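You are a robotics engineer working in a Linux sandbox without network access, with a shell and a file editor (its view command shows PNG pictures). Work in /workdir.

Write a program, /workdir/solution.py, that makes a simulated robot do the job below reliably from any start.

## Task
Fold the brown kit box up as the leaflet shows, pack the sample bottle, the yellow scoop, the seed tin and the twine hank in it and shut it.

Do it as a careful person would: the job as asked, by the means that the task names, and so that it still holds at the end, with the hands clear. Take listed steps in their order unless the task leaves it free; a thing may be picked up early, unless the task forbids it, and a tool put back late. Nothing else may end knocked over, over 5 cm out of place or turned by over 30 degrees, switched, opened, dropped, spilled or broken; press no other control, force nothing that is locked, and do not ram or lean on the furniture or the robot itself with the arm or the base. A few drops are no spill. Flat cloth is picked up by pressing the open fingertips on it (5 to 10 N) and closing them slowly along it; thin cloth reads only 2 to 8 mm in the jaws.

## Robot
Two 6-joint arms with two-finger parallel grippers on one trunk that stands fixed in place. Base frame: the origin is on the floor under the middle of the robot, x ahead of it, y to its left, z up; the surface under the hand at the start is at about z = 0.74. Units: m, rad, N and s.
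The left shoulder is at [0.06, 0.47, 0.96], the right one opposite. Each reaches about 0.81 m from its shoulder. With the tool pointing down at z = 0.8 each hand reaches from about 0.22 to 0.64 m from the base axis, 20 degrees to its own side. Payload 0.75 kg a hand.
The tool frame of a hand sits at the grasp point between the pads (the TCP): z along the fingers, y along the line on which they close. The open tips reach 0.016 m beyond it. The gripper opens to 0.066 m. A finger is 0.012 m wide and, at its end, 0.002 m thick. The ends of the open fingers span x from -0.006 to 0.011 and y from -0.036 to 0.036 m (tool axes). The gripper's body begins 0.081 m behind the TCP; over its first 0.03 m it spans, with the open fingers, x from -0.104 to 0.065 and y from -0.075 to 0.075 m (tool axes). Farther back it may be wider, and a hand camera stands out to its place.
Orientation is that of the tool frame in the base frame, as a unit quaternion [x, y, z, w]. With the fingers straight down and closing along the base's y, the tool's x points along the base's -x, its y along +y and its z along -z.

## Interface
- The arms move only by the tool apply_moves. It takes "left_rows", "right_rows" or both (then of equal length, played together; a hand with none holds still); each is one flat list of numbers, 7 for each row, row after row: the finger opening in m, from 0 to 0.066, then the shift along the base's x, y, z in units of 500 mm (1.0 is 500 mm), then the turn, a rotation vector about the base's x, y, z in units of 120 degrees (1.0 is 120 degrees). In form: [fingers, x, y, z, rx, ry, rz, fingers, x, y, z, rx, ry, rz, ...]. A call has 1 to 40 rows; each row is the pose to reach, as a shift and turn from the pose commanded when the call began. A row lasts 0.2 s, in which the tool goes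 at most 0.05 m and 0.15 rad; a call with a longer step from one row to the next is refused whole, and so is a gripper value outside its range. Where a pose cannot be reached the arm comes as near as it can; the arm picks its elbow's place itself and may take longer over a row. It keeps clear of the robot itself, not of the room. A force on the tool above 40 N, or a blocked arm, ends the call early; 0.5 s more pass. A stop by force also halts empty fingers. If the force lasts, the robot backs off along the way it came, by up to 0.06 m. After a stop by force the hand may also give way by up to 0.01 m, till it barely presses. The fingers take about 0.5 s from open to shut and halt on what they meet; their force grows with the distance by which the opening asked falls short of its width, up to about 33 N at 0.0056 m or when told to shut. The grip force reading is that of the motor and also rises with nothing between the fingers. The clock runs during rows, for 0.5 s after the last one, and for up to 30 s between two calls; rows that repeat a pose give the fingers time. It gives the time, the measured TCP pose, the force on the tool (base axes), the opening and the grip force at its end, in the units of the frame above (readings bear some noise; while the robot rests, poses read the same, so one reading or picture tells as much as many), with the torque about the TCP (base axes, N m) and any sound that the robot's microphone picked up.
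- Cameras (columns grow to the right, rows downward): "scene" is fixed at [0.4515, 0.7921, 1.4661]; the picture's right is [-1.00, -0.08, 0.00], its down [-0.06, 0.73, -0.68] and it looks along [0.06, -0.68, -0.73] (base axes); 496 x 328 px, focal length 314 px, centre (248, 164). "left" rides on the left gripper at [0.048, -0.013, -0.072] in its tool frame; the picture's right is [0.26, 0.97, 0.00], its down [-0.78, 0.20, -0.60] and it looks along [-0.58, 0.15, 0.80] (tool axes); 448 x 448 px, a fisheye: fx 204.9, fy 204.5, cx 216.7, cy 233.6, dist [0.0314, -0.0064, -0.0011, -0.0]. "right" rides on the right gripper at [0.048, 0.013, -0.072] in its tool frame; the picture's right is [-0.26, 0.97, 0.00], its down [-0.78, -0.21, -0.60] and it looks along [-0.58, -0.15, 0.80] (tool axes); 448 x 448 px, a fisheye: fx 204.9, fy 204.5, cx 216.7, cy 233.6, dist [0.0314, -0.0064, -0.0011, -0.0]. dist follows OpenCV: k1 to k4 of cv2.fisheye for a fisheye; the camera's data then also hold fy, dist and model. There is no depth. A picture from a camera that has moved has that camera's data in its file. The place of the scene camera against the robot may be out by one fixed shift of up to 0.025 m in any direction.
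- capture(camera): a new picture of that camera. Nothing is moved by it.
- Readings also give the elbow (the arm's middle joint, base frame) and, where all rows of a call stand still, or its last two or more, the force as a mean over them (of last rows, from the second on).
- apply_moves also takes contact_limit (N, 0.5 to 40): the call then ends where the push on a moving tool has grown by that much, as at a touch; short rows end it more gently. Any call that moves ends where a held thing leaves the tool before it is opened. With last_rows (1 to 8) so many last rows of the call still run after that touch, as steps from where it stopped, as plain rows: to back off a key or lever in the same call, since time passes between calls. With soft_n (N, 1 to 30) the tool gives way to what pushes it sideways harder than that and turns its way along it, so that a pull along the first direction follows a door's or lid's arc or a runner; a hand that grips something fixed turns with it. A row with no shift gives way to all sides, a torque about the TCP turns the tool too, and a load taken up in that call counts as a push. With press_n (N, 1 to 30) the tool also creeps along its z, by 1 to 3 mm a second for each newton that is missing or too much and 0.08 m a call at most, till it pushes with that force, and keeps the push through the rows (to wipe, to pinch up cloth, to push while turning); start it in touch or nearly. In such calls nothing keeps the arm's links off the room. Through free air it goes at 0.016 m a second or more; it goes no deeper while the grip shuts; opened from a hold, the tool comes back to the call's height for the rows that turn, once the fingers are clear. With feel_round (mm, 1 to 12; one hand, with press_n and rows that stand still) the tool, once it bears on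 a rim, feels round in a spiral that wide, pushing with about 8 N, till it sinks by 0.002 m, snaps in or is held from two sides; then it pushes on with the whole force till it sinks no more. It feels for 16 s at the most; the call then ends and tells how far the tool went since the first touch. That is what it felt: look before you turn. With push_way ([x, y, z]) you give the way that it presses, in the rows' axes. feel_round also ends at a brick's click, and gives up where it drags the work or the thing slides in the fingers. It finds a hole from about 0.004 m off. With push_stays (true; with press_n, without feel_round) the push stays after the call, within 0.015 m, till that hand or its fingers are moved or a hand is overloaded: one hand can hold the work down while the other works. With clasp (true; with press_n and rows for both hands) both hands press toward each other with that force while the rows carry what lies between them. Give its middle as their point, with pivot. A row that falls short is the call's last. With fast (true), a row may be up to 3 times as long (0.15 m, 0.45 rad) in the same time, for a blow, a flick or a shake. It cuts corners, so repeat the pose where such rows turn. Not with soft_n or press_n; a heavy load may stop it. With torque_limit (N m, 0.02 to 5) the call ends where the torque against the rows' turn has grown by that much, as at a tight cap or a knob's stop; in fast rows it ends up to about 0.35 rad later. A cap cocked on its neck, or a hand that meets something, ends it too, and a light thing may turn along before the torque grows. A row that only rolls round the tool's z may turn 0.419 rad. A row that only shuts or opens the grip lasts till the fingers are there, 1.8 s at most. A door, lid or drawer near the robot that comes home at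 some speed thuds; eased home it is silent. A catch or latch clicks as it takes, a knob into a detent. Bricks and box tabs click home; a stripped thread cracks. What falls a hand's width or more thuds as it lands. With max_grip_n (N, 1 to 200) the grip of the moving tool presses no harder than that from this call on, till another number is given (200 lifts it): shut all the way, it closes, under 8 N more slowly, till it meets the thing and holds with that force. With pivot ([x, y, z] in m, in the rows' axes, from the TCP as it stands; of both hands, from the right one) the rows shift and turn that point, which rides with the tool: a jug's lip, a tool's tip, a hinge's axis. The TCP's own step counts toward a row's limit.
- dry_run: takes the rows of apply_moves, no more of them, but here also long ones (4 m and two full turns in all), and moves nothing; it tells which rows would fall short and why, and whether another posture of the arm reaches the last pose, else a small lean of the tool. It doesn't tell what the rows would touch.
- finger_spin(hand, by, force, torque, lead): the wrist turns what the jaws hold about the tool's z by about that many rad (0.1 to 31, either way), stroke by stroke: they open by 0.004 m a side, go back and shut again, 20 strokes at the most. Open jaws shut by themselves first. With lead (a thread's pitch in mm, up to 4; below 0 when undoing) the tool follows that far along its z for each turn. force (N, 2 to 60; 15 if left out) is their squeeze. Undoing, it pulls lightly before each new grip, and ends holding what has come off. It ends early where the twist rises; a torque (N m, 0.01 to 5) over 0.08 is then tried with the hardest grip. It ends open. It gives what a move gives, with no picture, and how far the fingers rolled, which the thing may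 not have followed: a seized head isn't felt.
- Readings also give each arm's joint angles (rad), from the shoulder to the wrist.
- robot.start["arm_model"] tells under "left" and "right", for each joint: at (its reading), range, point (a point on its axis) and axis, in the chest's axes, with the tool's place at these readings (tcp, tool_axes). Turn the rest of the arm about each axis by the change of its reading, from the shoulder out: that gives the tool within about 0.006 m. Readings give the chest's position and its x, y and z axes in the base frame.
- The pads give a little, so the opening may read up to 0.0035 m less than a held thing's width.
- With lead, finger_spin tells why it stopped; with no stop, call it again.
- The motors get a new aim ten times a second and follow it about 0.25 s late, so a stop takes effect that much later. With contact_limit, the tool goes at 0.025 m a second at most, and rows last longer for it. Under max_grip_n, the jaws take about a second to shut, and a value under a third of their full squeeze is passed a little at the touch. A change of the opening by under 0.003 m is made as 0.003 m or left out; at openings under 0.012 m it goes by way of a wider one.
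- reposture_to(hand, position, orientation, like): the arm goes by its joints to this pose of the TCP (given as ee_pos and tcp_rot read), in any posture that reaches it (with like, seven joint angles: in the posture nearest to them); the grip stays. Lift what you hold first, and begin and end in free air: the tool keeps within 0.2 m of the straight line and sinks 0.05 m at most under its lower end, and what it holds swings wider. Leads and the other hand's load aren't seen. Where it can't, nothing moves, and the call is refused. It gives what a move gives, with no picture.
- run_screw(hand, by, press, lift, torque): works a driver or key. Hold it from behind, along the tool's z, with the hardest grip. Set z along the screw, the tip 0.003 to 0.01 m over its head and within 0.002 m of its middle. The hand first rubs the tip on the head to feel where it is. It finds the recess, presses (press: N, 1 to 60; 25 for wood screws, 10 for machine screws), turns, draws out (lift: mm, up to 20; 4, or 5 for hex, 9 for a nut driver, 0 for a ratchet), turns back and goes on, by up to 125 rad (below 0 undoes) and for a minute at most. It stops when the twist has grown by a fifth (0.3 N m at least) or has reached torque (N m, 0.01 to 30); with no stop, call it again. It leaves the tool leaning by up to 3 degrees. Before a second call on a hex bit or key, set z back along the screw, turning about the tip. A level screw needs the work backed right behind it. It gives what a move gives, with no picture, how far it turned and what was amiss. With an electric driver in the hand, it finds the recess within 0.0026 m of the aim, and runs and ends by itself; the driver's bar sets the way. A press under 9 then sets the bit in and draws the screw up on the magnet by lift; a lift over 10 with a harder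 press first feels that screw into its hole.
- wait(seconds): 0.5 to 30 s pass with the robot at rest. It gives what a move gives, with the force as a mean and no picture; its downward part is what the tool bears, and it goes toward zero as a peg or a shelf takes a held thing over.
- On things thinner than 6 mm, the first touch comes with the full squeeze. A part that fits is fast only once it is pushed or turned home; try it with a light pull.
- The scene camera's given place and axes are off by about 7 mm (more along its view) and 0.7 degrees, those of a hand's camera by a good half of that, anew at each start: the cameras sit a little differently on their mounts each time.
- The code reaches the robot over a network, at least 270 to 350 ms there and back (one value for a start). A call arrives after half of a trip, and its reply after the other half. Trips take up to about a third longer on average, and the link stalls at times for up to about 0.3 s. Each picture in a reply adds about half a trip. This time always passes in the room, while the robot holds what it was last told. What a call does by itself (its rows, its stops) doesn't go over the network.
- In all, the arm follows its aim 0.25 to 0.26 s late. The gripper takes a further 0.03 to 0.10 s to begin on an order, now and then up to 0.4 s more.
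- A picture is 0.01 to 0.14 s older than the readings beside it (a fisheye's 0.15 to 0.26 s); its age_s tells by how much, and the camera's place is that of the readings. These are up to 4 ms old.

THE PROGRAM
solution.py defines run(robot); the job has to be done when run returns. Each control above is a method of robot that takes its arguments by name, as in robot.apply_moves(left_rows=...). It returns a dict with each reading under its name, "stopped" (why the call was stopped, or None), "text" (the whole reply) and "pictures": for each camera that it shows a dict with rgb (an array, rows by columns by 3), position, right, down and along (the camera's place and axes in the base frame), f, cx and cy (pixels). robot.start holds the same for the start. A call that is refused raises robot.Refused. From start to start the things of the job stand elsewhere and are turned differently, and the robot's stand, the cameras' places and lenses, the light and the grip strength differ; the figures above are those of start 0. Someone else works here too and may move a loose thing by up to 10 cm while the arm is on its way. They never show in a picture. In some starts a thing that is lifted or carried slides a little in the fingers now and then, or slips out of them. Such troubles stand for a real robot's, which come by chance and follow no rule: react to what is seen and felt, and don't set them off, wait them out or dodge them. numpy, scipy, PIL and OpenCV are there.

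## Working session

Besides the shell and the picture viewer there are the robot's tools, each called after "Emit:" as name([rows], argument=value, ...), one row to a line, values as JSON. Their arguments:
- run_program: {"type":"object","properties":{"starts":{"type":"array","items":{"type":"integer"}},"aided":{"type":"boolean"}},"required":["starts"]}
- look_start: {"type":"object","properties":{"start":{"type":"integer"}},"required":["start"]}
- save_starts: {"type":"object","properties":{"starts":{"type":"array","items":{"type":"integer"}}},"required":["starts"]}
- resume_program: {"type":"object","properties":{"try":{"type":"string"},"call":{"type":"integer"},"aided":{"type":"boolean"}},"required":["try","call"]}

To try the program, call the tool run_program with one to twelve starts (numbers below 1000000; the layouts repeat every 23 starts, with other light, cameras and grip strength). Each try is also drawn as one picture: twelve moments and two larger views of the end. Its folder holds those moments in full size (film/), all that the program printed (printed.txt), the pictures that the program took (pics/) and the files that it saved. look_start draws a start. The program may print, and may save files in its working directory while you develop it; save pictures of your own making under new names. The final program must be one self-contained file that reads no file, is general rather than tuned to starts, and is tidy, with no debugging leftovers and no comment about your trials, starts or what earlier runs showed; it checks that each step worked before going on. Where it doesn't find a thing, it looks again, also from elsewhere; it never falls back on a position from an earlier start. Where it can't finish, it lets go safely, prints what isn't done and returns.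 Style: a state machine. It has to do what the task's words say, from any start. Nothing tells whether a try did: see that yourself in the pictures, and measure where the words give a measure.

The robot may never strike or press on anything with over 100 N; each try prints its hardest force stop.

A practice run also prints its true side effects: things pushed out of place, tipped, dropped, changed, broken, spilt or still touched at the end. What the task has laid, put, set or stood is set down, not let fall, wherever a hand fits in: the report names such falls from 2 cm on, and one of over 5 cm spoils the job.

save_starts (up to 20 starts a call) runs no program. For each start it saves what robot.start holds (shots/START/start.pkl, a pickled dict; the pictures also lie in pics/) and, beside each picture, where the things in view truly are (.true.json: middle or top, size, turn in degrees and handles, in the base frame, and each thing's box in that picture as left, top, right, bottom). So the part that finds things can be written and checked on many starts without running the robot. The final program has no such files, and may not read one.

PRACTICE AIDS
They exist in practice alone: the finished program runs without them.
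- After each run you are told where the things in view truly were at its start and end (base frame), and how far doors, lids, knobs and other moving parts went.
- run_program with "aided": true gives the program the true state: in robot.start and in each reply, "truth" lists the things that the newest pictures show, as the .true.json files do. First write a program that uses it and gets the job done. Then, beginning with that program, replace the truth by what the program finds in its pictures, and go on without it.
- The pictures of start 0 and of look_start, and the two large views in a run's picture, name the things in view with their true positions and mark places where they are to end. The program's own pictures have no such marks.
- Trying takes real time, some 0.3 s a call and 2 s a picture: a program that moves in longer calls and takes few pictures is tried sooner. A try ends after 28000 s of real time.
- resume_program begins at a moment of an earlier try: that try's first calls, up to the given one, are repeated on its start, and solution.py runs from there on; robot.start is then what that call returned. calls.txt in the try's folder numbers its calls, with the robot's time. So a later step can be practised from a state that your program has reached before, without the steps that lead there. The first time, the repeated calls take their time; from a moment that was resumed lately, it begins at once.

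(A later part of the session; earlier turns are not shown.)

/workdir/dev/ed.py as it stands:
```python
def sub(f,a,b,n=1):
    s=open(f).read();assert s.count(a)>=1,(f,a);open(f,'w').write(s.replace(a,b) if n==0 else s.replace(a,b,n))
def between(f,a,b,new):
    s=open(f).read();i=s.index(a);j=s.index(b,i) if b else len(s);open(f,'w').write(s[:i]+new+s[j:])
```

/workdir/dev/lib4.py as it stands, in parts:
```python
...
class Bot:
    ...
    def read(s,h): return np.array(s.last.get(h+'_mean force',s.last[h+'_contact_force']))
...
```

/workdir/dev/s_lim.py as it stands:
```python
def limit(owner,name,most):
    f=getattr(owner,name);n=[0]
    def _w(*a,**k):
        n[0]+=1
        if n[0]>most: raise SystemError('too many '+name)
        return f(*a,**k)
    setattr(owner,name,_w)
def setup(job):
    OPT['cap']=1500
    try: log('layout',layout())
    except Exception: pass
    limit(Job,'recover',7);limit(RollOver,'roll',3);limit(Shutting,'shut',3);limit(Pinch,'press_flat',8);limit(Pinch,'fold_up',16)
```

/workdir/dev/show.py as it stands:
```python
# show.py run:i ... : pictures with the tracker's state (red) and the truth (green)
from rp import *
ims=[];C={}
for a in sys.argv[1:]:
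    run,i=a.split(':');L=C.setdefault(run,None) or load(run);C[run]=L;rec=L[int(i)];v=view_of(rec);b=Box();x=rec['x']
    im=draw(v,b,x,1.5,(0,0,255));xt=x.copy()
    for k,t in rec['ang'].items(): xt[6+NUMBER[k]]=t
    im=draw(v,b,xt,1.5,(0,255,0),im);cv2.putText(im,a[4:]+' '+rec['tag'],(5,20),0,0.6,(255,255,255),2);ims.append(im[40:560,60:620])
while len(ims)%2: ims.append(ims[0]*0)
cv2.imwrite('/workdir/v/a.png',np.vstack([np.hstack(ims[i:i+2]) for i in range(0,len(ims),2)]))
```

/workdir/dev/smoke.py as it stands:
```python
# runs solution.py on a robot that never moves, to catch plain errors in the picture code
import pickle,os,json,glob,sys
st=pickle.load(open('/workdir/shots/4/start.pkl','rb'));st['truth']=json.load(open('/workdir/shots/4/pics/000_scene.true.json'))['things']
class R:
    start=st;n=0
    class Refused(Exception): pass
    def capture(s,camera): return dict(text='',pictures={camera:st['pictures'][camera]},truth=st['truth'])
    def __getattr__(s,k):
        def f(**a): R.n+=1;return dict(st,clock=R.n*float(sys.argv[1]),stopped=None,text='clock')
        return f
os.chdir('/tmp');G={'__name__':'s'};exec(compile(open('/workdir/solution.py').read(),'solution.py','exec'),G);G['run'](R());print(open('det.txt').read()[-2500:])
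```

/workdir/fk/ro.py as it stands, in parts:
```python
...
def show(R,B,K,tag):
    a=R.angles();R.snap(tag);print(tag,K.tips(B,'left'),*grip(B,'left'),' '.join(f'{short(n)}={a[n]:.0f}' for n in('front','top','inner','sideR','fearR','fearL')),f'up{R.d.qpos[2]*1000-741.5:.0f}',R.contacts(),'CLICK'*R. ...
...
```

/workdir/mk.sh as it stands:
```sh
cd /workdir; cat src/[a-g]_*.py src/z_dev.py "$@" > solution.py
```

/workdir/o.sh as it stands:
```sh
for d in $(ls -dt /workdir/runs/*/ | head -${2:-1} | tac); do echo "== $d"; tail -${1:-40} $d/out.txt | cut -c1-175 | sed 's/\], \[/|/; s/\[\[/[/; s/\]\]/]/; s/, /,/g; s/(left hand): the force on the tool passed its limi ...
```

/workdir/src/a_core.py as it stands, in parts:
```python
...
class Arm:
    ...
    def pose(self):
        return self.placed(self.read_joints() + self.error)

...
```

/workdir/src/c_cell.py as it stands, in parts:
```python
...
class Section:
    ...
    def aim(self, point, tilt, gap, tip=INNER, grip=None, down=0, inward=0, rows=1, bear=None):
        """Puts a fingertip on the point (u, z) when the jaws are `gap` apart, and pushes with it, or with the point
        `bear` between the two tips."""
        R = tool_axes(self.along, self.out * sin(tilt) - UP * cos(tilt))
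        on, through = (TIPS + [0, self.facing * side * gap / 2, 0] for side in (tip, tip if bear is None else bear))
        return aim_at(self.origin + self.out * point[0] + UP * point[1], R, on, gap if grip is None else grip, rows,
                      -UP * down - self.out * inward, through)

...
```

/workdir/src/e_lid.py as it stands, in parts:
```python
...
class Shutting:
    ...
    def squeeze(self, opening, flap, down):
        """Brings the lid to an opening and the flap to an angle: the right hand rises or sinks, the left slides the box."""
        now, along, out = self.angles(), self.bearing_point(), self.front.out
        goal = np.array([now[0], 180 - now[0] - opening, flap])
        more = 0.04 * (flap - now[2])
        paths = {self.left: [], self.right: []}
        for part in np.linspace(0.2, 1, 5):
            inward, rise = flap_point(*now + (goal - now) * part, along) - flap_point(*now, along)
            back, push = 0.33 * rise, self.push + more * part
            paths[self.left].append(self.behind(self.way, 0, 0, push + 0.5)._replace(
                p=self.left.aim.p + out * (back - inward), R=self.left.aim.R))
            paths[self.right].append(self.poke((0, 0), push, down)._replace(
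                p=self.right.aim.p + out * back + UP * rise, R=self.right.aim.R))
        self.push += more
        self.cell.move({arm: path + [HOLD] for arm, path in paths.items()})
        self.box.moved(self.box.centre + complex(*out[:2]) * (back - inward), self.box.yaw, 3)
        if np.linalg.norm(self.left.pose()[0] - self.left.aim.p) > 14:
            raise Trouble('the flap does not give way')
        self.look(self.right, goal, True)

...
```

```bash
cd /workdir && python - <<'E'
import sys;sys.path.insert(0,'dev')
from ed import *
sub('src/e_lid.py',"if np.linalg.norm(self.left.pose()[0] - self.left.aim.p) > 14:","if max(np.linalg.norm(arm.pose()[0] - arm.aim.p) for arm in paths) > 25:")
E
cd fk && python n5.py "study([dict(mu=0.75),dict(mu=0.9)])"
```

```text
{'mu': 0.75} -1/110 -2/109 -3/110 -1/114 -1/117 -0/112 -2/102 -0/123
{'mu': 0.9} -1/116 97/126!rr -2/110 -1/120 1/128 -2/112 -1/123 1/127
```

```bash
cd /workdir && bash mk.sh dev/lay.py dev/s_lim.py && python dev/smoke.py 16 | tail -2 | cut -c1-100
```

```text
end t1264 ttle:147,-307,19,46 coop:221,-230,19,46  tin:202,-372,19,46 hank:278,-293,19,46
```

Emit:
run_program(starts=[54,55,56,57,58,59,60,61], aided=true)

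```text
start 54: the program ran to its end; ended at 531 s after 247 calls; force stops 0; side effects: kit flap is still touched; picture: runs/075_start54/film.png
truly, at the start (base frame, m): brown kit box middle [0.485, 0.174, 0.741], turned -22.0 degrees; sample bottle middle [0.558, -0.217, 0.759], turned -115.0 degrees; brown kit box inside top [0.485, 0.176, 0.743], turned -22.0 degrees; yellow scoop middle [0.514, -0.314, 0.759], turned -115.0 degrees; seed tin middle [0.484, -0.174, 0.759], turned -115.0 degrees; twine hank middle [0.438, -0.274, 0.759], turned -115.0 degrees; goods board middle [0.498, -0.241, 0.748], turned -115.0 degrees; brown kit box left front ear middle [0.337, 0.136, 0.741], turned to -0.0 degrees (shut 90.0, open 0.0); brown kit box inner wall middle [0.434, 0.046, 0.741], turned to -0.0 degrees (shut 90.0, open 0.0); brown kit box wall top middle [0.443, 0.069, 0.741], turned to -0.0 degrees (shut 90.0, open 0.0); brown kit box front wall middle [0.452, 0.092, 0.741], turned to -0.0 degrees (shut 90.0, open 0.0); brown kit box left side middle [0.37, 0.22, 0.741], turned to 0.0 degrees (shut 90.0, open 0.0); brown kit box right front ear middle [0.566, 0.045, 0.741], turned to -0.0 degrees (shut 90.0, open 0.0); brown kit box left back ear middle [0.403, 0.301, 0.741], turned to 0.0 degrees (shut 90.0, open 0.0); brown kit box back wall middle [0.517, 0.256, 0.741], turned to -0.0 degrees (shut 90.0, open 0.0)
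truly, at the end (base frame, m): brown kit box middle [0.451, 0.341, 0.742], turned 154.0 degrees; sample bottle middle [0.558, -0.217, 0.759], turned -115.0 degrees; brown kit box inside top [0.45, 0.34, 0.743], turned 154.0 degrees; yellow scoop middle [0.514, -0.314, 0.759], turned -115.0 degrees; seed tin middle [0.484, -0.174, 0.759], turned -115.0 degrees; twine hank middle [0.438, -0.274, 0.759], turned -115.0 degrees; brown kit box lid flap middle [0.343, 0.116, 0.741], turned to 0.0 degrees (shut 90.0, open 0.0); brown kit box inner wall middle [0.485, 0.412, 0.794], turned to 82.1 degrees (shut 90.0, open 0.0); brown kit box lid middle [0.377, 0.187, 0.742], turned to -0.2 degrees (shut 90.0, open 0.0); brown kit box wall top middle [0.492, 0.426, 0.779], turned to 10.3 degrees (shut 90.0, open 0.0); brown kit box front wall middle [0.486, 0.413, 0.759], turned to 52.2 degrees (shut 90.0, open 0.0); brown kit box left front ear middle [0.547, 0.367, 0.763], turned to 87.0 degrees (shut 90.0, open 0.0); brown kit box right front ear middle [0.412, 0.432, 0.763], turned to 86.8 degrees (shut 90.0, open 0.0); brown kit box right lid wing middle [0.274, 0.234, 0.742], turned to 0.3 degrees (shut 90.0, open 0.0); brown kit box left lid wing middle [0.477, 0.135, 0.742], turned to 0.0 degrees (shut 90.0, open 0.0); brown kit box left side middle [0.543, 0.297, 0.763], turned to 89.2 degrees (shut 90.0, open 0.0)
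truly, parts that move: brown kit box left front ear turns from 90 (shut) to 0 (open) degrees: -0 at the start, -40.9 to 159.9 on the way, 87 at the end; brown kit box inner wall turns from 90 (shut) to 0 (open) degrees: -0 at the start, -0.2 to 138.2 on the way, 82.1 at the end; brown kit box wall top turns from 90 (shut) to 0 (open) degrees: -0 at the start, -0 to 30.1 on the way, 10.3 at the end; brown kit box front wall turns from 90 (shut) to 0 (open) degrees: -0 at the start, -0 to 90.6 on the way, 52.2 at the end; brown kit box left side turns from 90 (shut) to 0 (open) degrees: 0 at the start, 0 to 153 on the way, 89.2 at the end; brown kit box right front ear turns from 90 (shut) to 0 (open) degrees: -0 at the start, -76.3 to 160.2 on the way, 86.8 at the end; brown kit box left back ear turns from 90 (shut) to 0 (open) degrees: 0 at the start, -41.3 to 0.1 on the way, -22.5 at the end; brown kit box back wall turns from 90 (shut) to 0 (open) degrees: -0 at the start, -0.9 to 0.2 on the way, 0.2 at the end

start 55: the program ran to its end; ended at 1187 s after 529 calls; force stops 3, the hardest at 53 N; side effects: none; picture: runs/075_start55/film.png
truly, at the start (base frame, m): brown kit box middle [0.445, 0.305, 0.741], turned -176.0 degrees; sample bottle middle [0.399, -0.105, 0.759], turned -109.0 degrees; brown kit box inside top [0.445, 0.303, 0.743], turned -176.0 degrees; yellow scoop middle [0.364, -0.205, 0.759], turned -109.0 degrees; seed tin middle [0.322, -0.069, 0.759], turned -109.0 degrees; twine hank middle [0.286, -0.173, 0.759], turned -109.0 degrees; brown kit box right back ear middle [0.329, 0.209, 0.741], turned to 0.0 degrees (shut 90.0, open 0.0); brown kit box back wall middle [0.452, 0.217, 0.741], turned to -0.0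 degrees (shut 90.0, open 0.0); brown kit box right lid wing middle [0.345, 0.123, 0.741], turned to 0.0 degrees (shut 90.0, open 0.0); brown kit box right side middle [0.322, 0.296, 0.741], turned to 0.0 degrees (shut 90.0, open 0.0); brown kit box lid middle [0.458, 0.134, 0.741], turned to -0.0 degrees (shut 90.0, open 0.0); brown kit box lid flap middle [0.463, 0.056, 0.741], turned to 0.0 degrees (shut 90.0, open 0.0); goods board middle [0.342, -0.134, 0.748], turned -109.0 degrees; brown kit box right front ear middle [0.316, 0.386, 0.741], turned to -0.0 degrees (shut 90.0, open 0.0); brown kit box front wall middle [0.439, 0.393, 0.741], turned to -0.0 degrees (shut 90.0, open 0.0); brown kit box left back ear middle [0.574, 0.226, 0.741], turned to 0.0 degrees (shut 90.0, open 0.0)
truly, at the end (base frame, m): brown kit box middle [0.373, 0.17, 0.741], turned -20.0 degrees; brown kit box inside top [0.373, 0.171, 0.743], turned -20.0 degrees; brown kit box left back ear middle [0.322, 0.256, 0.763], turned to 89.3 degrees (shut 90.0, open 0.0); brown kit box back wall middle [0.396, 0.233, 0.763], turned to 87.2 degrees (shut 90.0, open 0.0); brown kit box left lid wing middle [0.283, 0.208, 0.766], turned to 87.7 degrees (shut 90.0, open 0.0); brown kit box lid middle [0.375, 0.176, 0.782], turned to 95.0 degrees (shut 90.0, open 0.0); brown kit box left side middle [0.277, 0.205, 0.763], turned to 89.8 degrees (shut 90.0, open 0.0); brown kit box wall top middle [0.351, 0.11, 0.785], turned to 89.4 degrees (shut 90.0, open 0.0); brown kit box left front ear middle [0.281, 0.136, 0.763], turned to 89.5 degrees (shut 90.0, open 0.0); brown kit box lid flap middle [0.354, 0.118, 0.762], turned to 84.5 degrees (shut 90.0, open 0.0); brown kit box inner wall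 middle [0.352, 0.114, 0.764], turned to 89.7 degrees (shut 90.0, open 0.0); goods board middle [0.342, -0.134, 0.748], turned -109.0 degrees; brown kit box front wall middle [0.35, 0.107, 0.763], turned to 89.3 degrees (shut 90.0, open 0.0); brown kit box right side middle [0.468, 0.135, 0.763], turned to 90.8 degrees (shut 90.0, open 0.0); red tray middle [0.614, -0.44, 0.752], turned -90.0 degrees; dosing cup middle [0.604, -0.63, 0.925], turned -90.0 degrees
truly, parts that move: brown kit box right back ear turns from 90 (shut) to 0 (open) degrees: 0 at the start, -75.9 to 157.2 on the way, 89.4 at the end; brown kit box back wall turns from 90 (shut) to 0 (open) degrees: -0 at the start, -1.4 to 90.6 on the way, 87.2 at the end; brown kit box right lid wing turns from 90 (shut) to 0 (open) degrees: 0 at the start, 0 to 161.4 on the way, 87.7 at the end; brown kit box right side turns from 90 (shut) to 0 (open) degrees: 0 at the start, 0 to 160.1 on the way, 90.8 at the end; brown kit box lid turns from 90 (shut) to 0 (open) degrees: -0 at the start, -0.8 to 95 on the way, 95 at the end; brown kit box lid flap turns from 90 (shut) to 0 (open) degrees: 0 at the start, 0 to 108.6 on the way, 84.5 at the end; brown kit box right front ear turns from 90 (shut) to 0 (open) degrees: -0 at the start, -75.9 to 158.5 on the way, 89.6 at the end; brown kit box front wall turns from 90 (shut) to 0 (open) degrees: -0 at the start, -0 to 91.4 on the way, 89.3 at the end

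start 56: the program ran to its end; ended at 1327 s after 587 calls; force stops 2, the hardest at 55 N; side effects: none; picture: runs/075_start56/film.png
truly, at the start (base frame, m): brown kit box middle [0.365, 0.327, 0.741], turned 30.0 degrees; sample bottle middle [0.358, 0.079, 0.759], turned -1.0 degrees; brown kit box inside top [0.364, 0.328, 0.743], turned 30.0 degrees; yellow scoop middle [0.464, 0.076, 0.759], turned -1.0 degrees; seed tin middle [0.347, -0.006, 0.759], turned -1.0 degrees; twine hank middle [0.457, -0.008, 0.759], turned -1.0 degrees; goods board middle [0.403, 0.033, 0.748], turned -1.0 degrees; brown kit box back wall middle [0.32, 0.403, 0.741], turned to -0.0 degrees (shut 90.0, open 0.0); brown kit box left side middle [0.259, 0.264, 0.741], turned to 0.0 degrees (shut 90.0, open 0.0); brown kit box front wall middle [0.41, 0.251, 0.741], turned to -0.0 degrees (shut 90.0, open 0.0); brown kit box left back ear middle [0.215, 0.34, 0.741], turned to 0.0 degrees (shut 90.0, open 0.0); brown kit box wall top middle [0.423, 0.229, 0.741], turned to -0.0 degrees (shut 90.0, open 0.0); brown kit box left front ear middle [0.305, 0.186, 0.741], turned to -0.0 degrees (shut 90.0, open 0.0); brown kit box inner wall middle [0.435, 0.208, 0.741], turned to -0.0 degrees (shut 90.0, open 0.0); brown kit box right side middle [0.471, 0.389, 0.741], turned to 0.0 degrees (shut 90.0, open 0.0); brown kit box lid middle [0.278, 0.474, 0.741], turned to -0.0 degrees (shut 90.0, open 0.0)
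truly, at the end (base frame, m): brown kit box inside top [0.338, 0.191, 0.743], turned -3.0 degrees; brown kit box back wall middle [0.342, 0.257, 0.763], turned to 87.2 degrees (shut 90.0, open 0.0); brown kit box lid middle [0.339, 0.196, 0.782], turned to 94.6 degrees (shut 90.0, open 0.0); brown kit box left back ear middle [0.265, 0.256, 0.763], turned to 89.4 degrees (shut 90.0, open 0.0); brown kit box left lid wing middle [0.241, 0.199, 0.766], turned to 87.6 degrees (shut 90.0, open 0.0); brown kit box left side middle [0.237, 0.194, 0.763], turned to 90.1 degrees (shut 90.0, open 0.0); brown kit box wall top middle [0.335, 0.125, 0.785], turned to 86.9 degrees (shut 90.0, open 0.0); brown kit box right side middle [0.44, 0.184, 0.763], turned to 90.1 degrees (shut 90.0, open 0.0); brown kit box lid flap middle [0.336, 0.134, 0.763], turned to 84.9 degrees (shut 90.0, open 0.0); brown kit box inner wall middle [0.335, 0.129, 0.764], turned to 92.1 degrees (shut 90.0, open 0.0); brown kit box front wall middle [0.335, 0.122, 0.763], turned to 89.3 degrees (shut 90.0, open 0.0); dosing cup middle [0.604, -0.53, 0.925], turned -90.0 degrees; lock ring middle [0.604, -0.53, 0.899], turned -90.0 degrees; red tray middle [0.614, -0.34, 0.752], turned -90.0 degrees; goods board middle [0.401, 0.022, 0.748], turned -3.0 degrees; hand sprayer middle [0.604, -0.531, 0.819], turned -90.0 degrees
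truly, parts that move: brown kit box back wall turns from 90 (shut) to 0 (open) degrees: -0 at the start, -0.5 to 90.6 on the way, 87.2 at the end; brown kit box left side turns from 90 (shut) to 0 (open) degrees: 0 at the start, 0 to 161.8 on the way, 90.1 at the end; brown kit box front wall turns from 90 (shut) to 0 (open) degrees: -0 at the start, -0 to 90.8 on the way, 89.3 at the end; brown kit box left back ear turns from 90 (shut) to 0 (open) degrees: 0 at the start, -78.9 to 156.8 on the way, 89.4 at the end; brown kit box wall top turns from 90 (shut) to 0 (open) degrees: -0 at the start, -0 to 97.9 on the way, 86.9 at the end; brown kit box left front ear turns from 90 (shut) to 0 (open) degrees: -0 at the start, -78.9 to 159.2 on the way, 89.5 at the end; brown kit box inner wall turns from 90 (shut) to 0 (open) degrees: -0 at the start, -0.2 to 111.2 on the way, 92.1 at the end; brown kit box right side turns from 90 (shut) to 0 (open) degrees: 0 at the start, 0 to 161.2 on the way, 90.1 at the end

start 57: the program ran to its end; ended at 434 s after 192 calls; force stops 2, the hardest at 59 N; side effects: kit flap is still touched; picture: runs/075_start57/film.png
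truly, at the start (base frame, m): brown kit box middle [0.338, 0.261, 0.741], turned -27.0 degrees; sample bottle middle [0.522, -0.063, 0.759], turned -167.0 degrees; brown kit box inside top [0.339, 0.263, 0.743], turned -27.0 degrees; yellow scoop middle [0.418, -0.087, 0.759], turned -167.0 degrees; seed tin middle [0.511, 0.021, 0.759], turned -167.0 degrees; twine hank middle [0.404, -0.003, 0.759], turned -167.0 degrees; goods board middle [0.466, -0.03, 0.748], turned -167.0 degrees; brown kit box front wall middle [0.298, 0.183, 0.741], turned to -0.0 degrees (shut 90.0, open 0.0); brown kit box wall top middle [0.286, 0.161, 0.741], turned to -0.0 degrees (shut 90.0, open 0.0); brown kit box right side middle [0.448, 0.205, 0.741], turned to 0.0 degrees (shut 90.0, open 0.0); brown kit box right front ear middle [0.406, 0.124, 0.741], turned to -0.0 degrees (shut 90.0, open 0.0); brown kit box inner wall middle [0.275, 0.139, 0.741], turned to -0.0 degrees (shut 90.0, open 0.0); brown kit box back wall middle [0.379, 0.34, 0.741], turned to -0.0 degrees (shut 90.0, open 0.0); brown kit box right back ear middle [0.487, 0.283, 0.741], turned to 0.0 degrees (shut 90.0, open 0.0); brown kit box left side middle [0.229, 0.318, 0.741], turned to 0.0 degrees (shut 90.0, open 0.0); brown kit box left front ear middle [0.187, 0.237, 0.741], turned to -0.0 degrees (shut 90.0, open 0.0)
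truly, at the end (base frame, m): brown kit box middle [0.451, 0.343, 0.742], turned 154.0 degrees; sample bottle middle [0.522, -0.063, 0.759], turned -167.0 degrees; brown kit box inside top [0.451, 0.342, 0.744], turned 154.0 degrees; yellow scoop middle [0.418, -0.087, 0.759], turned -167.0 degrees; seed tin middle [0.511, 0.021, 0.759], turned -167.0 degrees; twine hank middle [0.404, -0.003, 0.759], turned -167.0 degrees; brown kit box lid flap middle [0.343, 0.118, 0.741], turned to 0.6 degrees (shut 90.0, open 0.0); brown kit box right front ear middle [0.412, 0.434, 0.764], turned to 86.8 degrees (shut 90.0, open 0.0); brown kit box lid middle [0.377, 0.189, 0.742], turned to -0.6 degrees (shut 90.0, open 0.0); brown kit box front wall middle [0.489, 0.423, 0.742], turned to 1.1 degrees (shut 90.0, open 0.0); brown kit box wall top middle [0.5, 0.445, 0.742], turned to -0.0 degrees (shut 90.0, open 0.0); brown kit box inner wall middle [0.511, 0.467, 0.742], turned to -0.0 degrees (shut 90.0, open 0.0); brown kit box right side middle [0.359, 0.387, 0.764], turned to 88.8 degrees (shut 90.0, open 0.0); brown kit box left lid wing middle [0.478, 0.137, 0.742], turned to 0.2 degrees (shut 90.0, open 0.0); brown kit box right lid wing middle [0.274, 0.235, 0.742], turned to 0.0 degrees (shut 90.0, open 0.0); brown kit box left front ear middle [0.546, 0.37, 0.763], turned to 86.1 degrees (shut 90.0, open 0.0)
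truly, parts that move: brown kit box front wall turns from 90 (shut) to 0 (open) degrees: -0 at the start, -0 to 1.2 on the way, 1.1 at the end; brown kit box wall top turns from 90 (shut) to 0 (open) degrees: -0 at the start, -0 to -0 on the way, -0 at the end; brown kit box right side turns from 90 (shut) to 0 (open) degrees: 0 at the start, 0 to 153.8 on the way, 88.8 at the end; brown kit box right front ear turns from 90 (shut) to 0 (open) degrees: -0 at the start, -42.4 to 158.4 on the way, 86.8 at the end; brown kit box inner wall turns from 90 (shut) to 0 (open) degrees: -0 at the start, -0 to -0 on the way, -0 at the end; brown kit box back wall turns from 90 (shut) to 0 (open) degrees: -0 at the start, -0.8 to 0.8 on the way, -0.6 at the end; brown kit box right back ear turns from 90 (shut) to 0 (open) degrees: 0 at the start, -42.8 to 0.3 on the way, -24.5 at the end; brown kit box left side turns from 90 (shut) to 0 (open) degrees: 0 at the start, 0 to 160.7 on the way, 90.3 at the end

start 58: the program ran to its end; ended at 590 s after 257 calls; force stops 1, the hardest at 44 N; side effects: kit flap is still touched; picture: runs/075_start58/film.png
truly, at the start (base frame, m): brown kit box middle [0.392, 0.114, 0.741], turned -32.0 degrees; sample bottle middle [0.359, -0.277, 0.759], turned 111.0 degrees; brown kit box inside top [0.393, 0.115, 0.743], turned -32.0 degrees; yellow scoop middle [0.321, -0.177, 0.759], turned 111.0 degrees; seed tin middle [0.442, -0.255, 0.759], turned 111.0 degrees; twine hank middle [0.403, -0.152, 0.759], turned 111.0 degrees; brown kit box front wall middle [0.345, 0.039, 0.741], turned to -0.0 degrees (shut 90.0, open 0.0); brown kit box wall top middle [0.332, 0.018, 0.741], turned to -0.0 degrees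 (shut 90.0, open 0.0); brown kit box inner wall middle [0.319, -0.003, 0.741], turned to -0.0 degrees (shut 90.0, open 0.0); brown kit box left front ear middle [0.24, 0.103, 0.741], turned to -0.0 degrees (shut 90.0, open 0.0); brown kit box right front ear middle [0.448, -0.028, 0.741], turned to -0.0 degrees (shut 90.0, open 0.0); brown kit box left side middle [0.288, 0.18, 0.741], turned to 0.0 degrees (shut 90.0, open 0.0); brown kit box right side middle [0.496, 0.048, 0.741], turned to 0.0 degrees (shut 90.0, open 0.0); brown kit box back wall middle [0.439, 0.189, 0.741], turned to -0.0 degrees (shut 90.0, open 0.0); brown kit box left back ear middle [0.335, 0.253, 0.741], turned to 0.0 degrees (shut 90.0, open 0.0); brown kit box right back ear middle [0.543, 0.122, 0.741], turned to 0.0 degrees (shut 90.0, open 0.0)
truly, at the end (base frame, m): brown kit box middle [0.448, 0.343, 0.742], turned 153.0 degrees; sample bottle middle [0.359, -0.277, 0.759], turned 111.0 degrees; brown kit box inside top [0.447, 0.342, 0.743], turned 153.0 degrees; yellow scoop middle [0.321, -0.177, 0.759], turned 111.0 degrees; seed tin middle [0.442, -0.255, 0.759], turned 111.0 degrees; twine hank middle [0.403, -0.152, 0.759], turned 111.0 degrees; brown kit box lid flap middle [0.333, 0.122, 0.741], turned to 0.0 degrees (shut 90.0, open 0.0); brown kit box inner wall middle [0.484, 0.413, 0.793], turned to 79.4 degrees (shut 90.0, open 0.0); brown kit box lid middle [0.369, 0.191, 0.742], turned to -0.3 degrees (shut 90.0, open 0.0); brown kit box wall top middle [0.492, 0.427, 0.779], turned to 15.3 degrees (shut 90.0, open 0.0); brown kit box front wall middle [0.485, 0.414, 0.759], turned to 51.9 degrees (shut 90.0, open 0.0); brown kit box left front ear middle [0.544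, 0.366, 0.763], turned to 86.7 degrees (shut 90.0, open 0.0); brown kit box right front ear middle [0.412, 0.435, 0.763], turned to 86.7 degrees (shut 90.0, open 0.0); brown kit box left lid wing middle [0.468, 0.137, 0.742], turned to 0.2 degrees (shut 90.0, open 0.0); brown kit box right lid wing middle [0.268, 0.241, 0.742], turned to 0.0 degrees (shut 90.0, open 0.0); brown kit box left side middle [0.538, 0.297, 0.763], turned to 89.4 degrees (shut 90.0, open 0.0)
truly, parts that move: brown kit box front wall turns from 90 (shut) to 0 (open) degrees: -0 at the start, -0 to 90.6 on the way, 51.9 at the end; brown kit box wall top turns from 90 (shut) to 0 (open) degrees: -0 at the start, -0 to 32.6 on the way, 15.3 at the end; brown kit box inner wall turns from 90 (shut) to 0 (open) degrees: -0 at the start, -0.1 to 133.3 on the way, 79.4 at the end; brown kit box left front ear turns from 90 (shut) to 0 (open) degrees: -0 at the start, -76.2 to 159.8 on the way, 86.7 at the end; brown kit box right front ear turns from 90 (shut) to 0 (open) degrees: -0 at the start, -72.9 to 158.7 on the way, 86.7 at the end; brown kit box left side turns from 90 (shut) to 0 (open) degrees: 0 at the start, 0 to 160.2 on the way, 89.4 at the end; brown kit box right side turns from 90 (shut) to 0 (open) degrees: 0 at the start, 0 to 158.4 on the way, 89.5 at the end; brown kit box back wall turns from 90 (shut) to 0 (open) degrees: -0 at the start, -0.8 to 0.2 on the way, 0.2 at the end

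start 59: the program ran to its end; ended at 1119 s after 493 calls; force stops 1, the hardest at 44 N; side effects: none; picture: runs/075_start59/film.png
truly, at the start (base frame, m): brown kit box middle [0.407, 0.313, 0.741], turned 143.0 degrees; sample bottle middle [0.485, 0.026, 0.759], turned -5.0 degrees; brown kit box inside top [0.406, 0.311, 0.743], turned 143.0 degrees; yellow scoop middle [0.591, 0.017, 0.759], turned -5.0 degrees; seed tin middle [0.469, -0.058, 0.759], turned -5.0 degrees; twine hank middle [0.578, -0.067, 0.759], turned -5.0 degrees; brown kit box back wall middle [0.354, 0.242, 0.741], turned to -0.0 degrees (shut 90.0, open 0.0); brown kit box left side middle [0.505, 0.239, 0.741], turned to 0.0 degrees (shut 90.0, open 0.0); brown kit box left back ear middle [0.452, 0.169, 0.741], turned to 0.0 degrees (shut 90.0, open 0.0); brown kit box front wall middle [0.46, 0.383, 0.741], turned to -0.0 degrees (shut 90.0, open 0.0); brown kit box wall top middle [0.475, 0.403, 0.741], turned to -0.0 degrees (shut 90.0, open 0.0); brown kit box left front ear middle [0.559, 0.311, 0.741], turned to -0.0 degrees (shut 90.0, open 0.0); brown kit box lid middle [0.304, 0.176, 0.741], turned to -0.0 degrees (shut 90.0, open 0.0); brown kit box right side middle [0.308, 0.387, 0.741], turned to 0.0 degrees (shut 90.0, open 0.0); brown kit box inner wall middle [0.489, 0.423, 0.741], turned to -0.0 degrees (shut 90.0, open 0.0); brown kit box right back ear middle [0.256, 0.317, 0.741], turned to 0.0 degrees (shut 90.0, open 0.0)
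truly, at the end (base frame, m): brown kit box inside top [0.373, 0.18, 0.743], turned -11.0 degrees; brown kit box left back ear middle [0.309, 0.256, 0.763], turned to 89.3 degrees (shut 90.0, open 0.0); brown kit box back wall middle [0.386, 0.245, 0.763], turned to 87.2 degrees (shut 90.0, open 0.0); brown kit box lid middle [0.374, 0.185, 0.783], turned to 94.4 degrees (shut 90.0, open 0.0); brown kit box left lid wing middle [0.278, 0.203, 0.767], turned to 87.5 degrees (shut 90.0, open 0.0); brown kit box left side middle [0.273, 0.199, 0.763], turned to 89.7 degrees (shut 90.0, open 0.0); brown kit box wall top middle [0.36, 0.116, 0.785], turned to 81.0 degrees (shut 90.0, open 0.0); brown kit box left front ear middle [0.287, 0.131, 0.763], turned to 89.5 degrees (shut 90.0, open 0.0); brown kit box lid flap middle [0.361, 0.124, 0.764], turned to 85.1 degrees (shut 90.0, open 0.0); brown kit box inner wall middle [0.361, 0.12, 0.764], turned to 97.9 degrees (shut 90.0, open 0.0); brown kit box front wall middle [0.359, 0.113, 0.763], turned to 89.4 degrees (shut 90.0, open 0.0); brown kit box right side middle [0.472, 0.158, 0.763], turned to 90.8 degrees (shut 90.0, open 0.0); dosing cup middle [0.654, -0.53, 0.925], turned -90.0 degrees; lock ring middle [0.654, -0.53, 0.899], turned -90.0 degrees; red tray middle [0.664, -0.34, 0.752], turned -90.0 degrees; goods board middle [0.527, -0.023, 0.748], turned -5.0 degrees
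truly, parts that move: brown kit box back wall turns from 90 (shut) to 0 (open) degrees: -0 at the start, -1.5 to 90.4 on the way, 87.2 at the end; brown kit box left side turns from 90 (shut) to 0 (open) degrees: 0 at the start, 0 to 160.3 on the way, 89.7 at the end; brown kit box left back ear turns from 90 (shut) to 0 (open) degrees: 0 at the start, -76.1 to 159.3 on the way, 89.3 at the end; brown kit box front wall turns from 90 (shut) to 0 (open) degrees: -0 at the start, -0 to 90.7 on the way, 89.4 at the end; brown kit box wall top turns from 90 (shut) to 0 (open) degrees: -0 at the start, -0 to 98 on the way, 81 at the end; brown kit box left front ear turns from 90 (shut) to 0 (open) degrees: -0 at the start, -76.1 to 159.2 on the way, 89.5 at the end; brown kit box lid turns from 90 (shut) to 0 (open) degrees: -0 at the start, -0.9 to 94.4 on the way, 94.4 at the end; brown kit box right side turns from 90 (shut) to 0 (open) degrees: 0 at the start, 0 to 156.3 on the way, 90.8 at the end

start 60: the program ran to its end; ended at 1184 s after 510 calls; force stops 3, the hardest at 51 N; side effects: none; picture: runs/075_start60/film.png
truly, at the start (base frame, m): brown kit box middle [0.325, 0.322, 0.741], turned -42.0 degrees; sample bottle middle [0.356, -0.016, 0.759], turned -4.0 degrees; brown kit box inside top [0.326, 0.324, 0.743], turned -42.0 degrees; yellow scoop middle [0.463, -0.023, 0.759], turned -4.0 degrees; seed tin middle [0.342, -0.1, 0.759], turned -4.0 degrees; twine hank middle [0.451, -0.108, 0.759], turned -4.0 degrees; goods board middle [0.399, -0.064, 0.748], turned -4.0 degrees; brown kit box front wall middle [0.266, 0.257, 0.741], turned to -0.0 degrees (shut 90.0, open 0.0); brown kit box wall top middle [0.249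, 0.238, 0.741], turned to -0.0 degrees (shut 90.0, open 0.0); brown kit box right side middle [0.416, 0.24, 0.741], turned to 0.0 degrees (shut 90.0, open 0.0); brown kit box right front ear middle [0.356, 0.173, 0.741], turned to -0.0 degrees (shut 90.0, open 0.0); brown kit box inner wall middle [0.233, 0.22, 0.741], turned to -0.0 degrees (shut 90.0, open 0.0); brown kit box back wall middle [0.384, 0.388, 0.741], turned to -0.0 degrees (shut 90.0, open 0.0); brown kit box right back ear middle [0.475, 0.305, 0.741], turned to 0.0 degrees (shut 90.0, open 0.0); brown kit box left side middle [0.234, 0.405, 0.741], turned to 0.0 degrees (shut 90.0, open 0.0); brown kit box left front ear middle [0.173, 0.338, 0.741], turned to -0.0 degrees (shut 90.0, open 0.0)
truly, at the end (base frame, m): brown kit box inside top [0.374, 0.18, 0.743], turned -21.0 degrees; brown kit box left back ear middle [0.324, 0.265, 0.763], turned to 89.3 degrees (shut 90.0, open 0.0); brown kit box left lid wing middle [0.284, 0.217, 0.767], turned to 87.7 degrees (shut 90.0, open 0.0); brown kit box back wall middle [0.398, 0.241, 0.763], turned to 87.1 degrees (shut 90.0, open 0.0); brown kit box lid middle [0.376, 0.185, 0.783], turned to 94.1 degrees (shut 90.0, open 0.0); brown kit box left side middle [0.279, 0.214, 0.763], turned to 89.9 degrees (shut 90.0, open 0.0); brown kit box wall top middle [0.351, 0.119, 0.785], turned to 82.1 degrees (shut 90.0, open 0.0); brown kit box left front ear middle [0.281, 0.145, 0.763], turned to 89.5 degrees (shut 90.0, open 0.0); brown kit box lid flap middle [0.354, 0.126, 0.765], turned to 85.4 degrees (shut 90.0, open 0.0); brown kit box inner wall middle [0.352, 0.122, 0.764], turned to 96.9 degrees (shut 90.0, open 0.0); brown kit box front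 wall middle [0.35, 0.115, 0.763], turned to 89.4 degrees (shut 90.0, open 0.0); brown kit box right side middle [0.468, 0.142, 0.763], turned to 90.9 degrees (shut 90.0, open 0.0); goods board middle [0.4, -0.063, 0.748], turned -4.0 degrees; red tray middle [0.614, -0.39, 0.752], turned -90.0 degrees; dosing cup middle [0.604, -0.58, 0.925], turned -90.0 degrees; lock ring middle [0.604, -0.58, 0.899], turned -90.0 degrees
truly, parts that move: brown kit box front wall turns from 90 (shut) to 0 (open) degrees: -0 at the start, -0 to 90.7 on the way, 89.4 at the end; brown kit box wall top turns from 90 (shut) to 0 (open) degrees: -0 at the start, -0 to 97.6 on the way, 82.1 at the end; brown kit box right side turns from 90 (shut) to 0 (open) degrees: 0 at the start, 0 to 160.8 on the way, 90.9 at the end; brown kit box right front ear turns from 90 (shut) to 0 (open) degrees: -0 at the start, -78.5 to 158.9 on the way, 89.6 at the end; brown kit box inner wall turns from 90 (shut) to 0 (open) degrees: -0 at the start, -0.1 to 109.4 on the way, 96.9 at the end; brown kit box back wall turns from 90 (shut) to 0 (open) degrees: -0 at the start, -2 to 90.5 on the way, 87.1 at the end; brown kit box right back ear turns from 90 (shut) to 0 (open) degrees: 0 at the start, -78.5 to 156 on the way, 89.4 at the end; brown kit box left side turns from 90 (shut) to 0 (open) degrees: 0 at the start, 0 to 159.1 on the way, 89.9 at the end

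start 61: the program ran to its end; ended at 1099 s after 483 calls; force stops 2, the hardest at 52 N; side effects: none; picture: runs/075_start61/film.png
truly, at the start (base frame, m): brown kit box middle [0.287, 0.187, 0.741], turned -33.0 degrees; sample bottle middle [0.427, -0.404, 0.759], turned 176.0 degrees; brown kit box inside top [0.288, 0.188, 0.743], turned -33.0 degrees; yellow scoop middle [0.321, -0.396, 0.759], turned 176.0 degrees; seed tin middle [0.442, -0.32, 0.759], turned 176.0 degrees; twine hank middle [0.333, -0.311, 0.759], turned 176.0 degrees; brown kit box right front ear middle [0.342, 0.045, 0.741], turned to -0.0 degrees (shut 90.0, open 0.0); brown kit box right side middle [0.391, 0.12, 0.741], turned to 0.0 degrees (shut 90.0, open 0.0); brown kit box wall top middle [0.226, 0.092, 0.741], turned to -0.0 degrees (shut 90.0, open 0.0); brown kit box inner wall middle [0.213, 0.071, 0.741], turned to -0.0 degrees (shut 90.0, open 0.0); brown kit box front wall middle [0.239, 0.113, 0.741], turned to -0.0 degrees (shut 90.0, open 0.0); goods board middle [0.384, -0.355, 0.748], turned 176.0 degrees; brown kit box right back ear middle [0.438, 0.194, 0.741], turned to 0.0 degrees (shut 90.0, open 0.0); brown kit box back wall middle [0.335, 0.261, 0.741], turned to -0.0 degrees (shut 90.0, open 0.0); brown kit box right lid wing middle [0.476, 0.272, 0.741], turned to 0.0 degrees (shut 90.0, open 0.0); brown kit box left side middle [0.183, 0.254, 0.741], turned to 0.0 degrees (shut 90.0, open 0.0)
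truly, at the end (base frame, m): brown kit box inside top [0.377, 0.17, 0.743], turned -19.0 degrees; brown kit box lid middle [0.379, 0.175, 0.782], turned to 94.8 degrees (shut 90.0, open 0.0); brown kit box wall top middle [0.356, 0.108, 0.785], turned to 82.1 degrees (shut 90.0, open 0.0); brown kit box left lid wing middle [0.286, 0.204, 0.766], turned to 87.5 degrees (shut 90.0, open 0.0); brown kit box lid flap middle [0.359, 0.116, 0.763], turned to 84.8 degrees (shut 90.0, open 0.0); brown kit box inner wall middle [0.357, 0.112, 0.764], turned to 96.8 degrees (shut 90.0, open 0.0); brown kit box left side middle [0.28, 0.201, 0.763], turned to 90.0 degrees (shut 90.0, open 0.0); brown kit box front wall middle [0.355, 0.105, 0.763], turned to 89.4 degrees (shut 90.0, open 0.0); brown kit box left back ear middle [0.324, 0.253, 0.763], turned to 89.4 degrees (shut 90.0, open 0.0); brown kit box back wall middle [0.398, 0.232, 0.763], turned to 87.2 degrees (shut 90.0, open 0.0); brown kit box right side middle [0.473, 0.136, 0.763], turned to 89.5 degrees (shut 90.0, open 0.0); goods board middle [0.384, -0.355, 0.748], turned 176.0 degrees; leaflet middle [0.756, -0.132, 0.873], turned -79.0 degrees
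truly, parts that move: brown kit box right front ear turns from 90 (shut) to 0 (open) degrees: -0 at the start, -78.9 to 159.4 on the way, 89.5 at the end; brown kit box right side turns from 90 (shut) to 0 (open) degrees: 0 at the start, 0 to 161.4 on the way, 89.5 at the end; brown kit box wall top turns from 90 (shut) to 0 (open) degrees: -0 at the start, -0 to 97.4 on the way, 82.1 at the end; brown kit box inner wall turns from 90 (shut) to 0 (open) degrees: -0 at the start, -0.1 to 110.6 on the way, 96.8 at the end; brown kit box front wall turns from 90 (shut) to 0 (open) degrees: -0 at the start, -0 to 90.6 on the way, 89.4 at the end; brown kit box right back ear turns from 90 (shut) to 0 (open) degrees: 0 at the start, -78.9 to 158.2 on the way, 89.8 at the end; brown kit box back wall turns from 90 (shut) to 0 (open) degrees: -0 at the start, -0.3 to 90.6 on the way, 87.2 at the end; brown kit box right lid wing turns from 90 (shut) to 0 (open) degrees: 0 at the start, 0 to 166.6 on the way, 87.8 at the end
```

```bash
cd /workdir && cp -r src src_075 && for s in 54 55 56 57 58 59 60 61; do echo == $s; grep -E "inner|curl|front psi|^roll|RECOVER|ABORT|TROUBLE|stopped|\([-+][0-9][0-9]\)" runs/075_start$s/out.txt | grep -v "^press \|^tuck\|^push_over" | sed 's/psi[0-9]* r[0-9]* //; s/(left hand): the force on the tool passed its limit//; s/(the read.*//' | cut -c1-100 | uniq | head -14; done
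```

```text
== 54
fold_up inner c138 t296+47 T=4(-4) I=17 
curl inner c164 t342+37 T=14(+10) I=45(-15) 
fold_up front c177 t379+39 F=50 
roll  c196 t418+41 T=11 I=74 
roll  c217 t460+34 I=82(-5) 
roll  c232 t494+36 T=10(+30) 
ABORT too many roll
== 55
  ! stopped in row 2  at 40 N 
  ! stopped in row 2  at 53 N 
  ! stopped in row 2  at 50 N 
fold_up inner c168 t352+63 T=21(-11) I=4(+12) 
curl inner c199 t416+38 T=55(-21) 
fold_up front c212 t454+36 F=45 
roll  c229 t490+26 F=89 T=80 rfe=90(+5) ls=90 I=99 lfe=90 
RECOVER the sample bottle is not in the jaws
land  c498 t1120+4 B=29(+62) L=64 flap=47(-4) 
== 56
  ! stopped in row 2  at 55 N 
  ! stopped in row 2  at 52 N 
hold_down  c130 t249+22 TROUBLE out of the right hand's reach
RECOVER out of the right hand's reach
fold_up inner c165 t339+32 T=10(+6) I=13(-9) 
curl inner c182 t370+30 T=46(+5) 
fold_up front c193 t401+36 F=42 
roll  c210 t437+31 F=89 T=79 I=100 rfe=90(+5) lfe=90(-4) 
RECOVER the twine hank is not where a hand can take it
RECOVER the twine hank is not in the jaws
RECOVER the twine hank is not where a hand can take it
RECOVER the twine hank is not in the jaws
RECOVER the twine hank is not where a hand can take it
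land  c556 t1262+4 B=31(+60) L=64 flap=50 
== 57
  ! stopped in row 1  at 45 N 
  ! stopped in row 2  at 59 N 
turn_ear right front ear c147 t319+9 TROUBLE the ear is not in the jaws
RECOVER the ear is not in the jaws
turn_ear right front ear c153 t334+8 TROUBLE the ear is not in the jaws
RECOVER the ear is not in the jaws
turn_ear right front ear c159 t350+9 TROUBLE the ear is not in the jaws
RECOVER the ear is not in the jaws
turn_ear right front ear c165 t365+9 TROUBLE the ear is not in the jaws
RECOVER the ear is not in the jaws
turn_ear right front ear c171 t380+8 TROUBLE the ear is not in the jaws
RECOVER the ear is not in the jaws
turn_ear right front ear c177 t395+8 TROUBLE the ear is not in the jaws
RECOVER the ear is not in the jaws
== 58
  ! stopped in row 1  at 44 N 
turn_ear right front ear c131 t288+15 TROUBLE the ear is not in the jaws
RECOVER the ear is not in the jaws
fold_up inner c137 t312+37 T=4 I=17 
curl inner c154 t349+12 F=4(-4) T=21(-17) I=45(-30) TROUBLE the box does not show where it should
RECOVER the box does not show where it should
curl inner c167 t383+8 T=23(-13) I=46(-27) TROUBLE the box does not show where it should
RECOVER the box does not show where it should
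curl inner c180 t413+31 T=15(+12) I=47(-14) 
fold_up front c191 t444+37 F=40 
roll  c208 t481+40 F=51 I=78(-13) 
roll  c227 t521+34 
roll  c242 t556+34 
ABORT too many roll
== 59
  ! stopped in row 2  at 44 N 
fold_up inner c135 t289+31 T=9(-4) I=12 
curl inner c152 t320+31 T=45(+4) I=14(-7) 
fold_up front c163 t351+36 F=44 
roll  c180 t387+26 F=90 T=78 I=101 lfe=90 rfe=90 
search  c317 t710+51 TROUBLE a good is not to be found
RECOVER a good is not to be found
land  c458 t1042+13 B=33(+58) L=65 flap=47 
== 60
  ! stopped in row 2  at 50 N 
  ! stopped in row 2  at 51 N 
fold_up inner c128 t283+32 T=7(-5) I=15(+4) 
curl inner c145 t314+31 T=42(-6) I=20 
  ! stopped in row 5 (right hand): the force on the tool passed its limit at 40 N 
fold_up front c156 t345+40 F=36 
roll  c179 t393+34 F=89 T=79 I=100 lfe=90(-4) 
RECOVER the yellow scoop is not where a hand can take it
RECOVER the seed tin is not in the jaws
land  c479 t1118+4 B=35(+55) L=63 flap=47 
== 61
  ! stopped in row 1  at 52 N 
  ! stopped in row 2  at 51 N 
fold_up inner c128 t281+52 T=11 I=17 
curl inner c149 t333+31 T=45(-6) 
fold_up front c160 t364+41 F=48 
roll  c180 t405+27 F=90 T=78 I=101 
land  c443 t1018+4 B=35(+55) L=63 flap=51 
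ABORT too many shut
```

```bash
cd /workdir && grep -A14 "^turn_ear left front ear" runs/075_start57/det.txt | cut -c1-130 | head -16; grep -B6 "^turn_ear left front ear" runs/075_start57/det.txt | cut -c1-130; echo; grep -B8 -A4 "TROUBLE the ear" runs/075_start58/det.txt | cut -c1-130| head -13; echo; grep -A30 "^tuck" runs/075_start61/det.txt | grep "^ #\|^press" | cut -c1-130
```

```text
turn_ear left front ear c140 t291+28 lfe=86 
   c148 turn_ear l 73,-87,61 96,-101,61 e3 F7/3 g26.9/26/0 
 #38 turn_ear  445,340,154 d-6,-3,0 t1 rfe=87(-56) lbe=-37(+68) 0.1s
   c150 turn_ear l 83,-93,28 83,-93,28 e1 F4/3 g0.0/0/25 
turn_ear right front ear c147 t319+9 TROUBLE the ear is not in the jaws
RECOVER the ear is not in the jaws
   c151 rise l 73,-87,69 93,-99,69 e1 F11/-11 g22.4/22/0 
   c152 overlook l 44,73,173 45,8,173 e1 F14/-3 g65.7/66/0 
 #39 survey  445,341,154 d-6,-2,-0 t1 rfe=87(-56) lbe=-37(+67) 0.1s
survey  c151 t331+4 
   c154 turn_ear l 72,-86,65 94,-99,65 e1 F8/7 g25.9/26/0 
 #40 turn_ear  444,340,154 d-7,-3,-0 t1 rfe=87(-55) lbe=-37(+67) 0.1s
   c156 turn_ear l 83,-93,28 83,-93,28 e1 F6/5 g0.0/0/9 
turn_ear right front ear c153 t334+8 TROUBLE the ear is not in the jaws
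RECOVER the ear is not in the jaws
   c141 turn_ear l -110,-98,67 -131,-83,67 e3 F4/4 g25.7/26/0 
 #36 turn_ear  443,344,155 d-2,-2,-1 t0 rfe=87(-56) lbe=-37(+68) 4.9s
   c143 turn_ear l -122,-92,32 -124,-91,32 e4 F7/5 g2.2/0/14 
   c145 turn_ear l -95,-22,32 -93,-23,32 e8 F21/5 g2.3/0/14 lfe162 mv-7,0
   c146 turn_ear l -69,-52,63 -68,-72,63 e2 F9/-9 g19.8/20/0 lfe86
 #37 turn_ear  445,341,154 d-6,-2,0 t1 rfe=87(-56) lfe=86 lbe=-37(+68) 0.5s
turn_ear left front ear c140 t291+28 lfe=86 

   c127 turn_ear l -120,-92,31 -122,-91,31 e2 F9/3 g2.3/0/12 
   c129 turn_ear l -94,-24,31 -91,-25,31 e6 F12/5 g2.5/0/13 lfe160 mv-4,0
   c130 turn_ear l -68,-53,64 -67,-73,64 e1 F10/-9 g20.0/20/0 lfe86
 #31 turn_ear  446,339,154 d-3,-0,-1 t1 L=-0(+90) rfe=86(-74) lfe=86 lbe=-37(-9) lw=0(+107) 5.1s
turn_ear left front ear c124 t261+27 lfe=86 
   c132 turn_ear l 80,-96,63 107,-102,63 e2 F7/6 g26.8/26/0 
 #32 turn_ear  446,338,154 d-3,-1,-1 t1 L=-0(+90) rfe=86(-75) lbe=-37(-9) lw=0(+107) 0.1s
   c134 turn_ear l 95,-98,27 95,-98,27 e2 F6/5 g0.0/0/0 
turn_ear right front ear c131 t288+15 TROUBLE the ear is not in the jaws
RECOVER the ear is not in the jaws
   c135 rise l 84,-97,183 105,-101,183 e2 F9/-9 g22.0/22/0 
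   c136 overlook l 45,75,182 46,9,181 e1 F14/-4 g66.1/66/0 
 #33 survey  445,340,154 d-4,1,-1 t1 lw=0(+108) 4.9s

 #121 press  374,170,-19 d-3,2,0 t0 L=94(-5) flap=85(+26) rbe=90(-9) 3.0s
press  c463 t1053+15 B=87 L=94(-5) flap=85(+26) 
 #123 press  375,170,-19 d-2,2,0 t0 flap=85(+13) rbe=90(-13) 3.1s
press  c470 t1068+16 B=87 L=95(-5) flap=85(+13) 
 #125 press  375,170,-19 d-2,2,-0 t0 flap=85(+15) rbe=90(-13) lbe=89(-7) 3.2s
press  c477 t1084+14 B=87 L=95(-6) flap=85(+15) 
```

```bash
cd /workdir/dev && python show.py 075_start57:36 075_start58:31 075_start61:121 075_start61:122 2>&1 | tail -2; python - <<'E'
import re
s=open('/workdir/dev/show.py').read()
if "rec.get('x')" not in s: open('/workdir/dev/show.py','w').write(s.replace("x=rec['x']","x=rec['x'] if rec.get('x') is not None else [r for r in L[:int(i)] if 'x' in r][-1]['x']"))
E
grep -n "LOST" ../runs/075_start58/det.txt | cut -c1-100; python show.py 075_start57:36 075_start58:39 075_start61:121 075_start61:122
```

```text
                                                                                                             ~~~^^^^^
KeyError: 'x'
167: #39 scoop LOST 446,338,154 d-3,-1,-1 t0 F=4(-4) T=21(-17) I=45(-30) lfe=86(-20) 2.5s
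182: #43 scoop LOST 443,339,153 d-3,-1,-1 t0 T=23(-13) I=46(-27) lfe=85(-15) 2.5s
```

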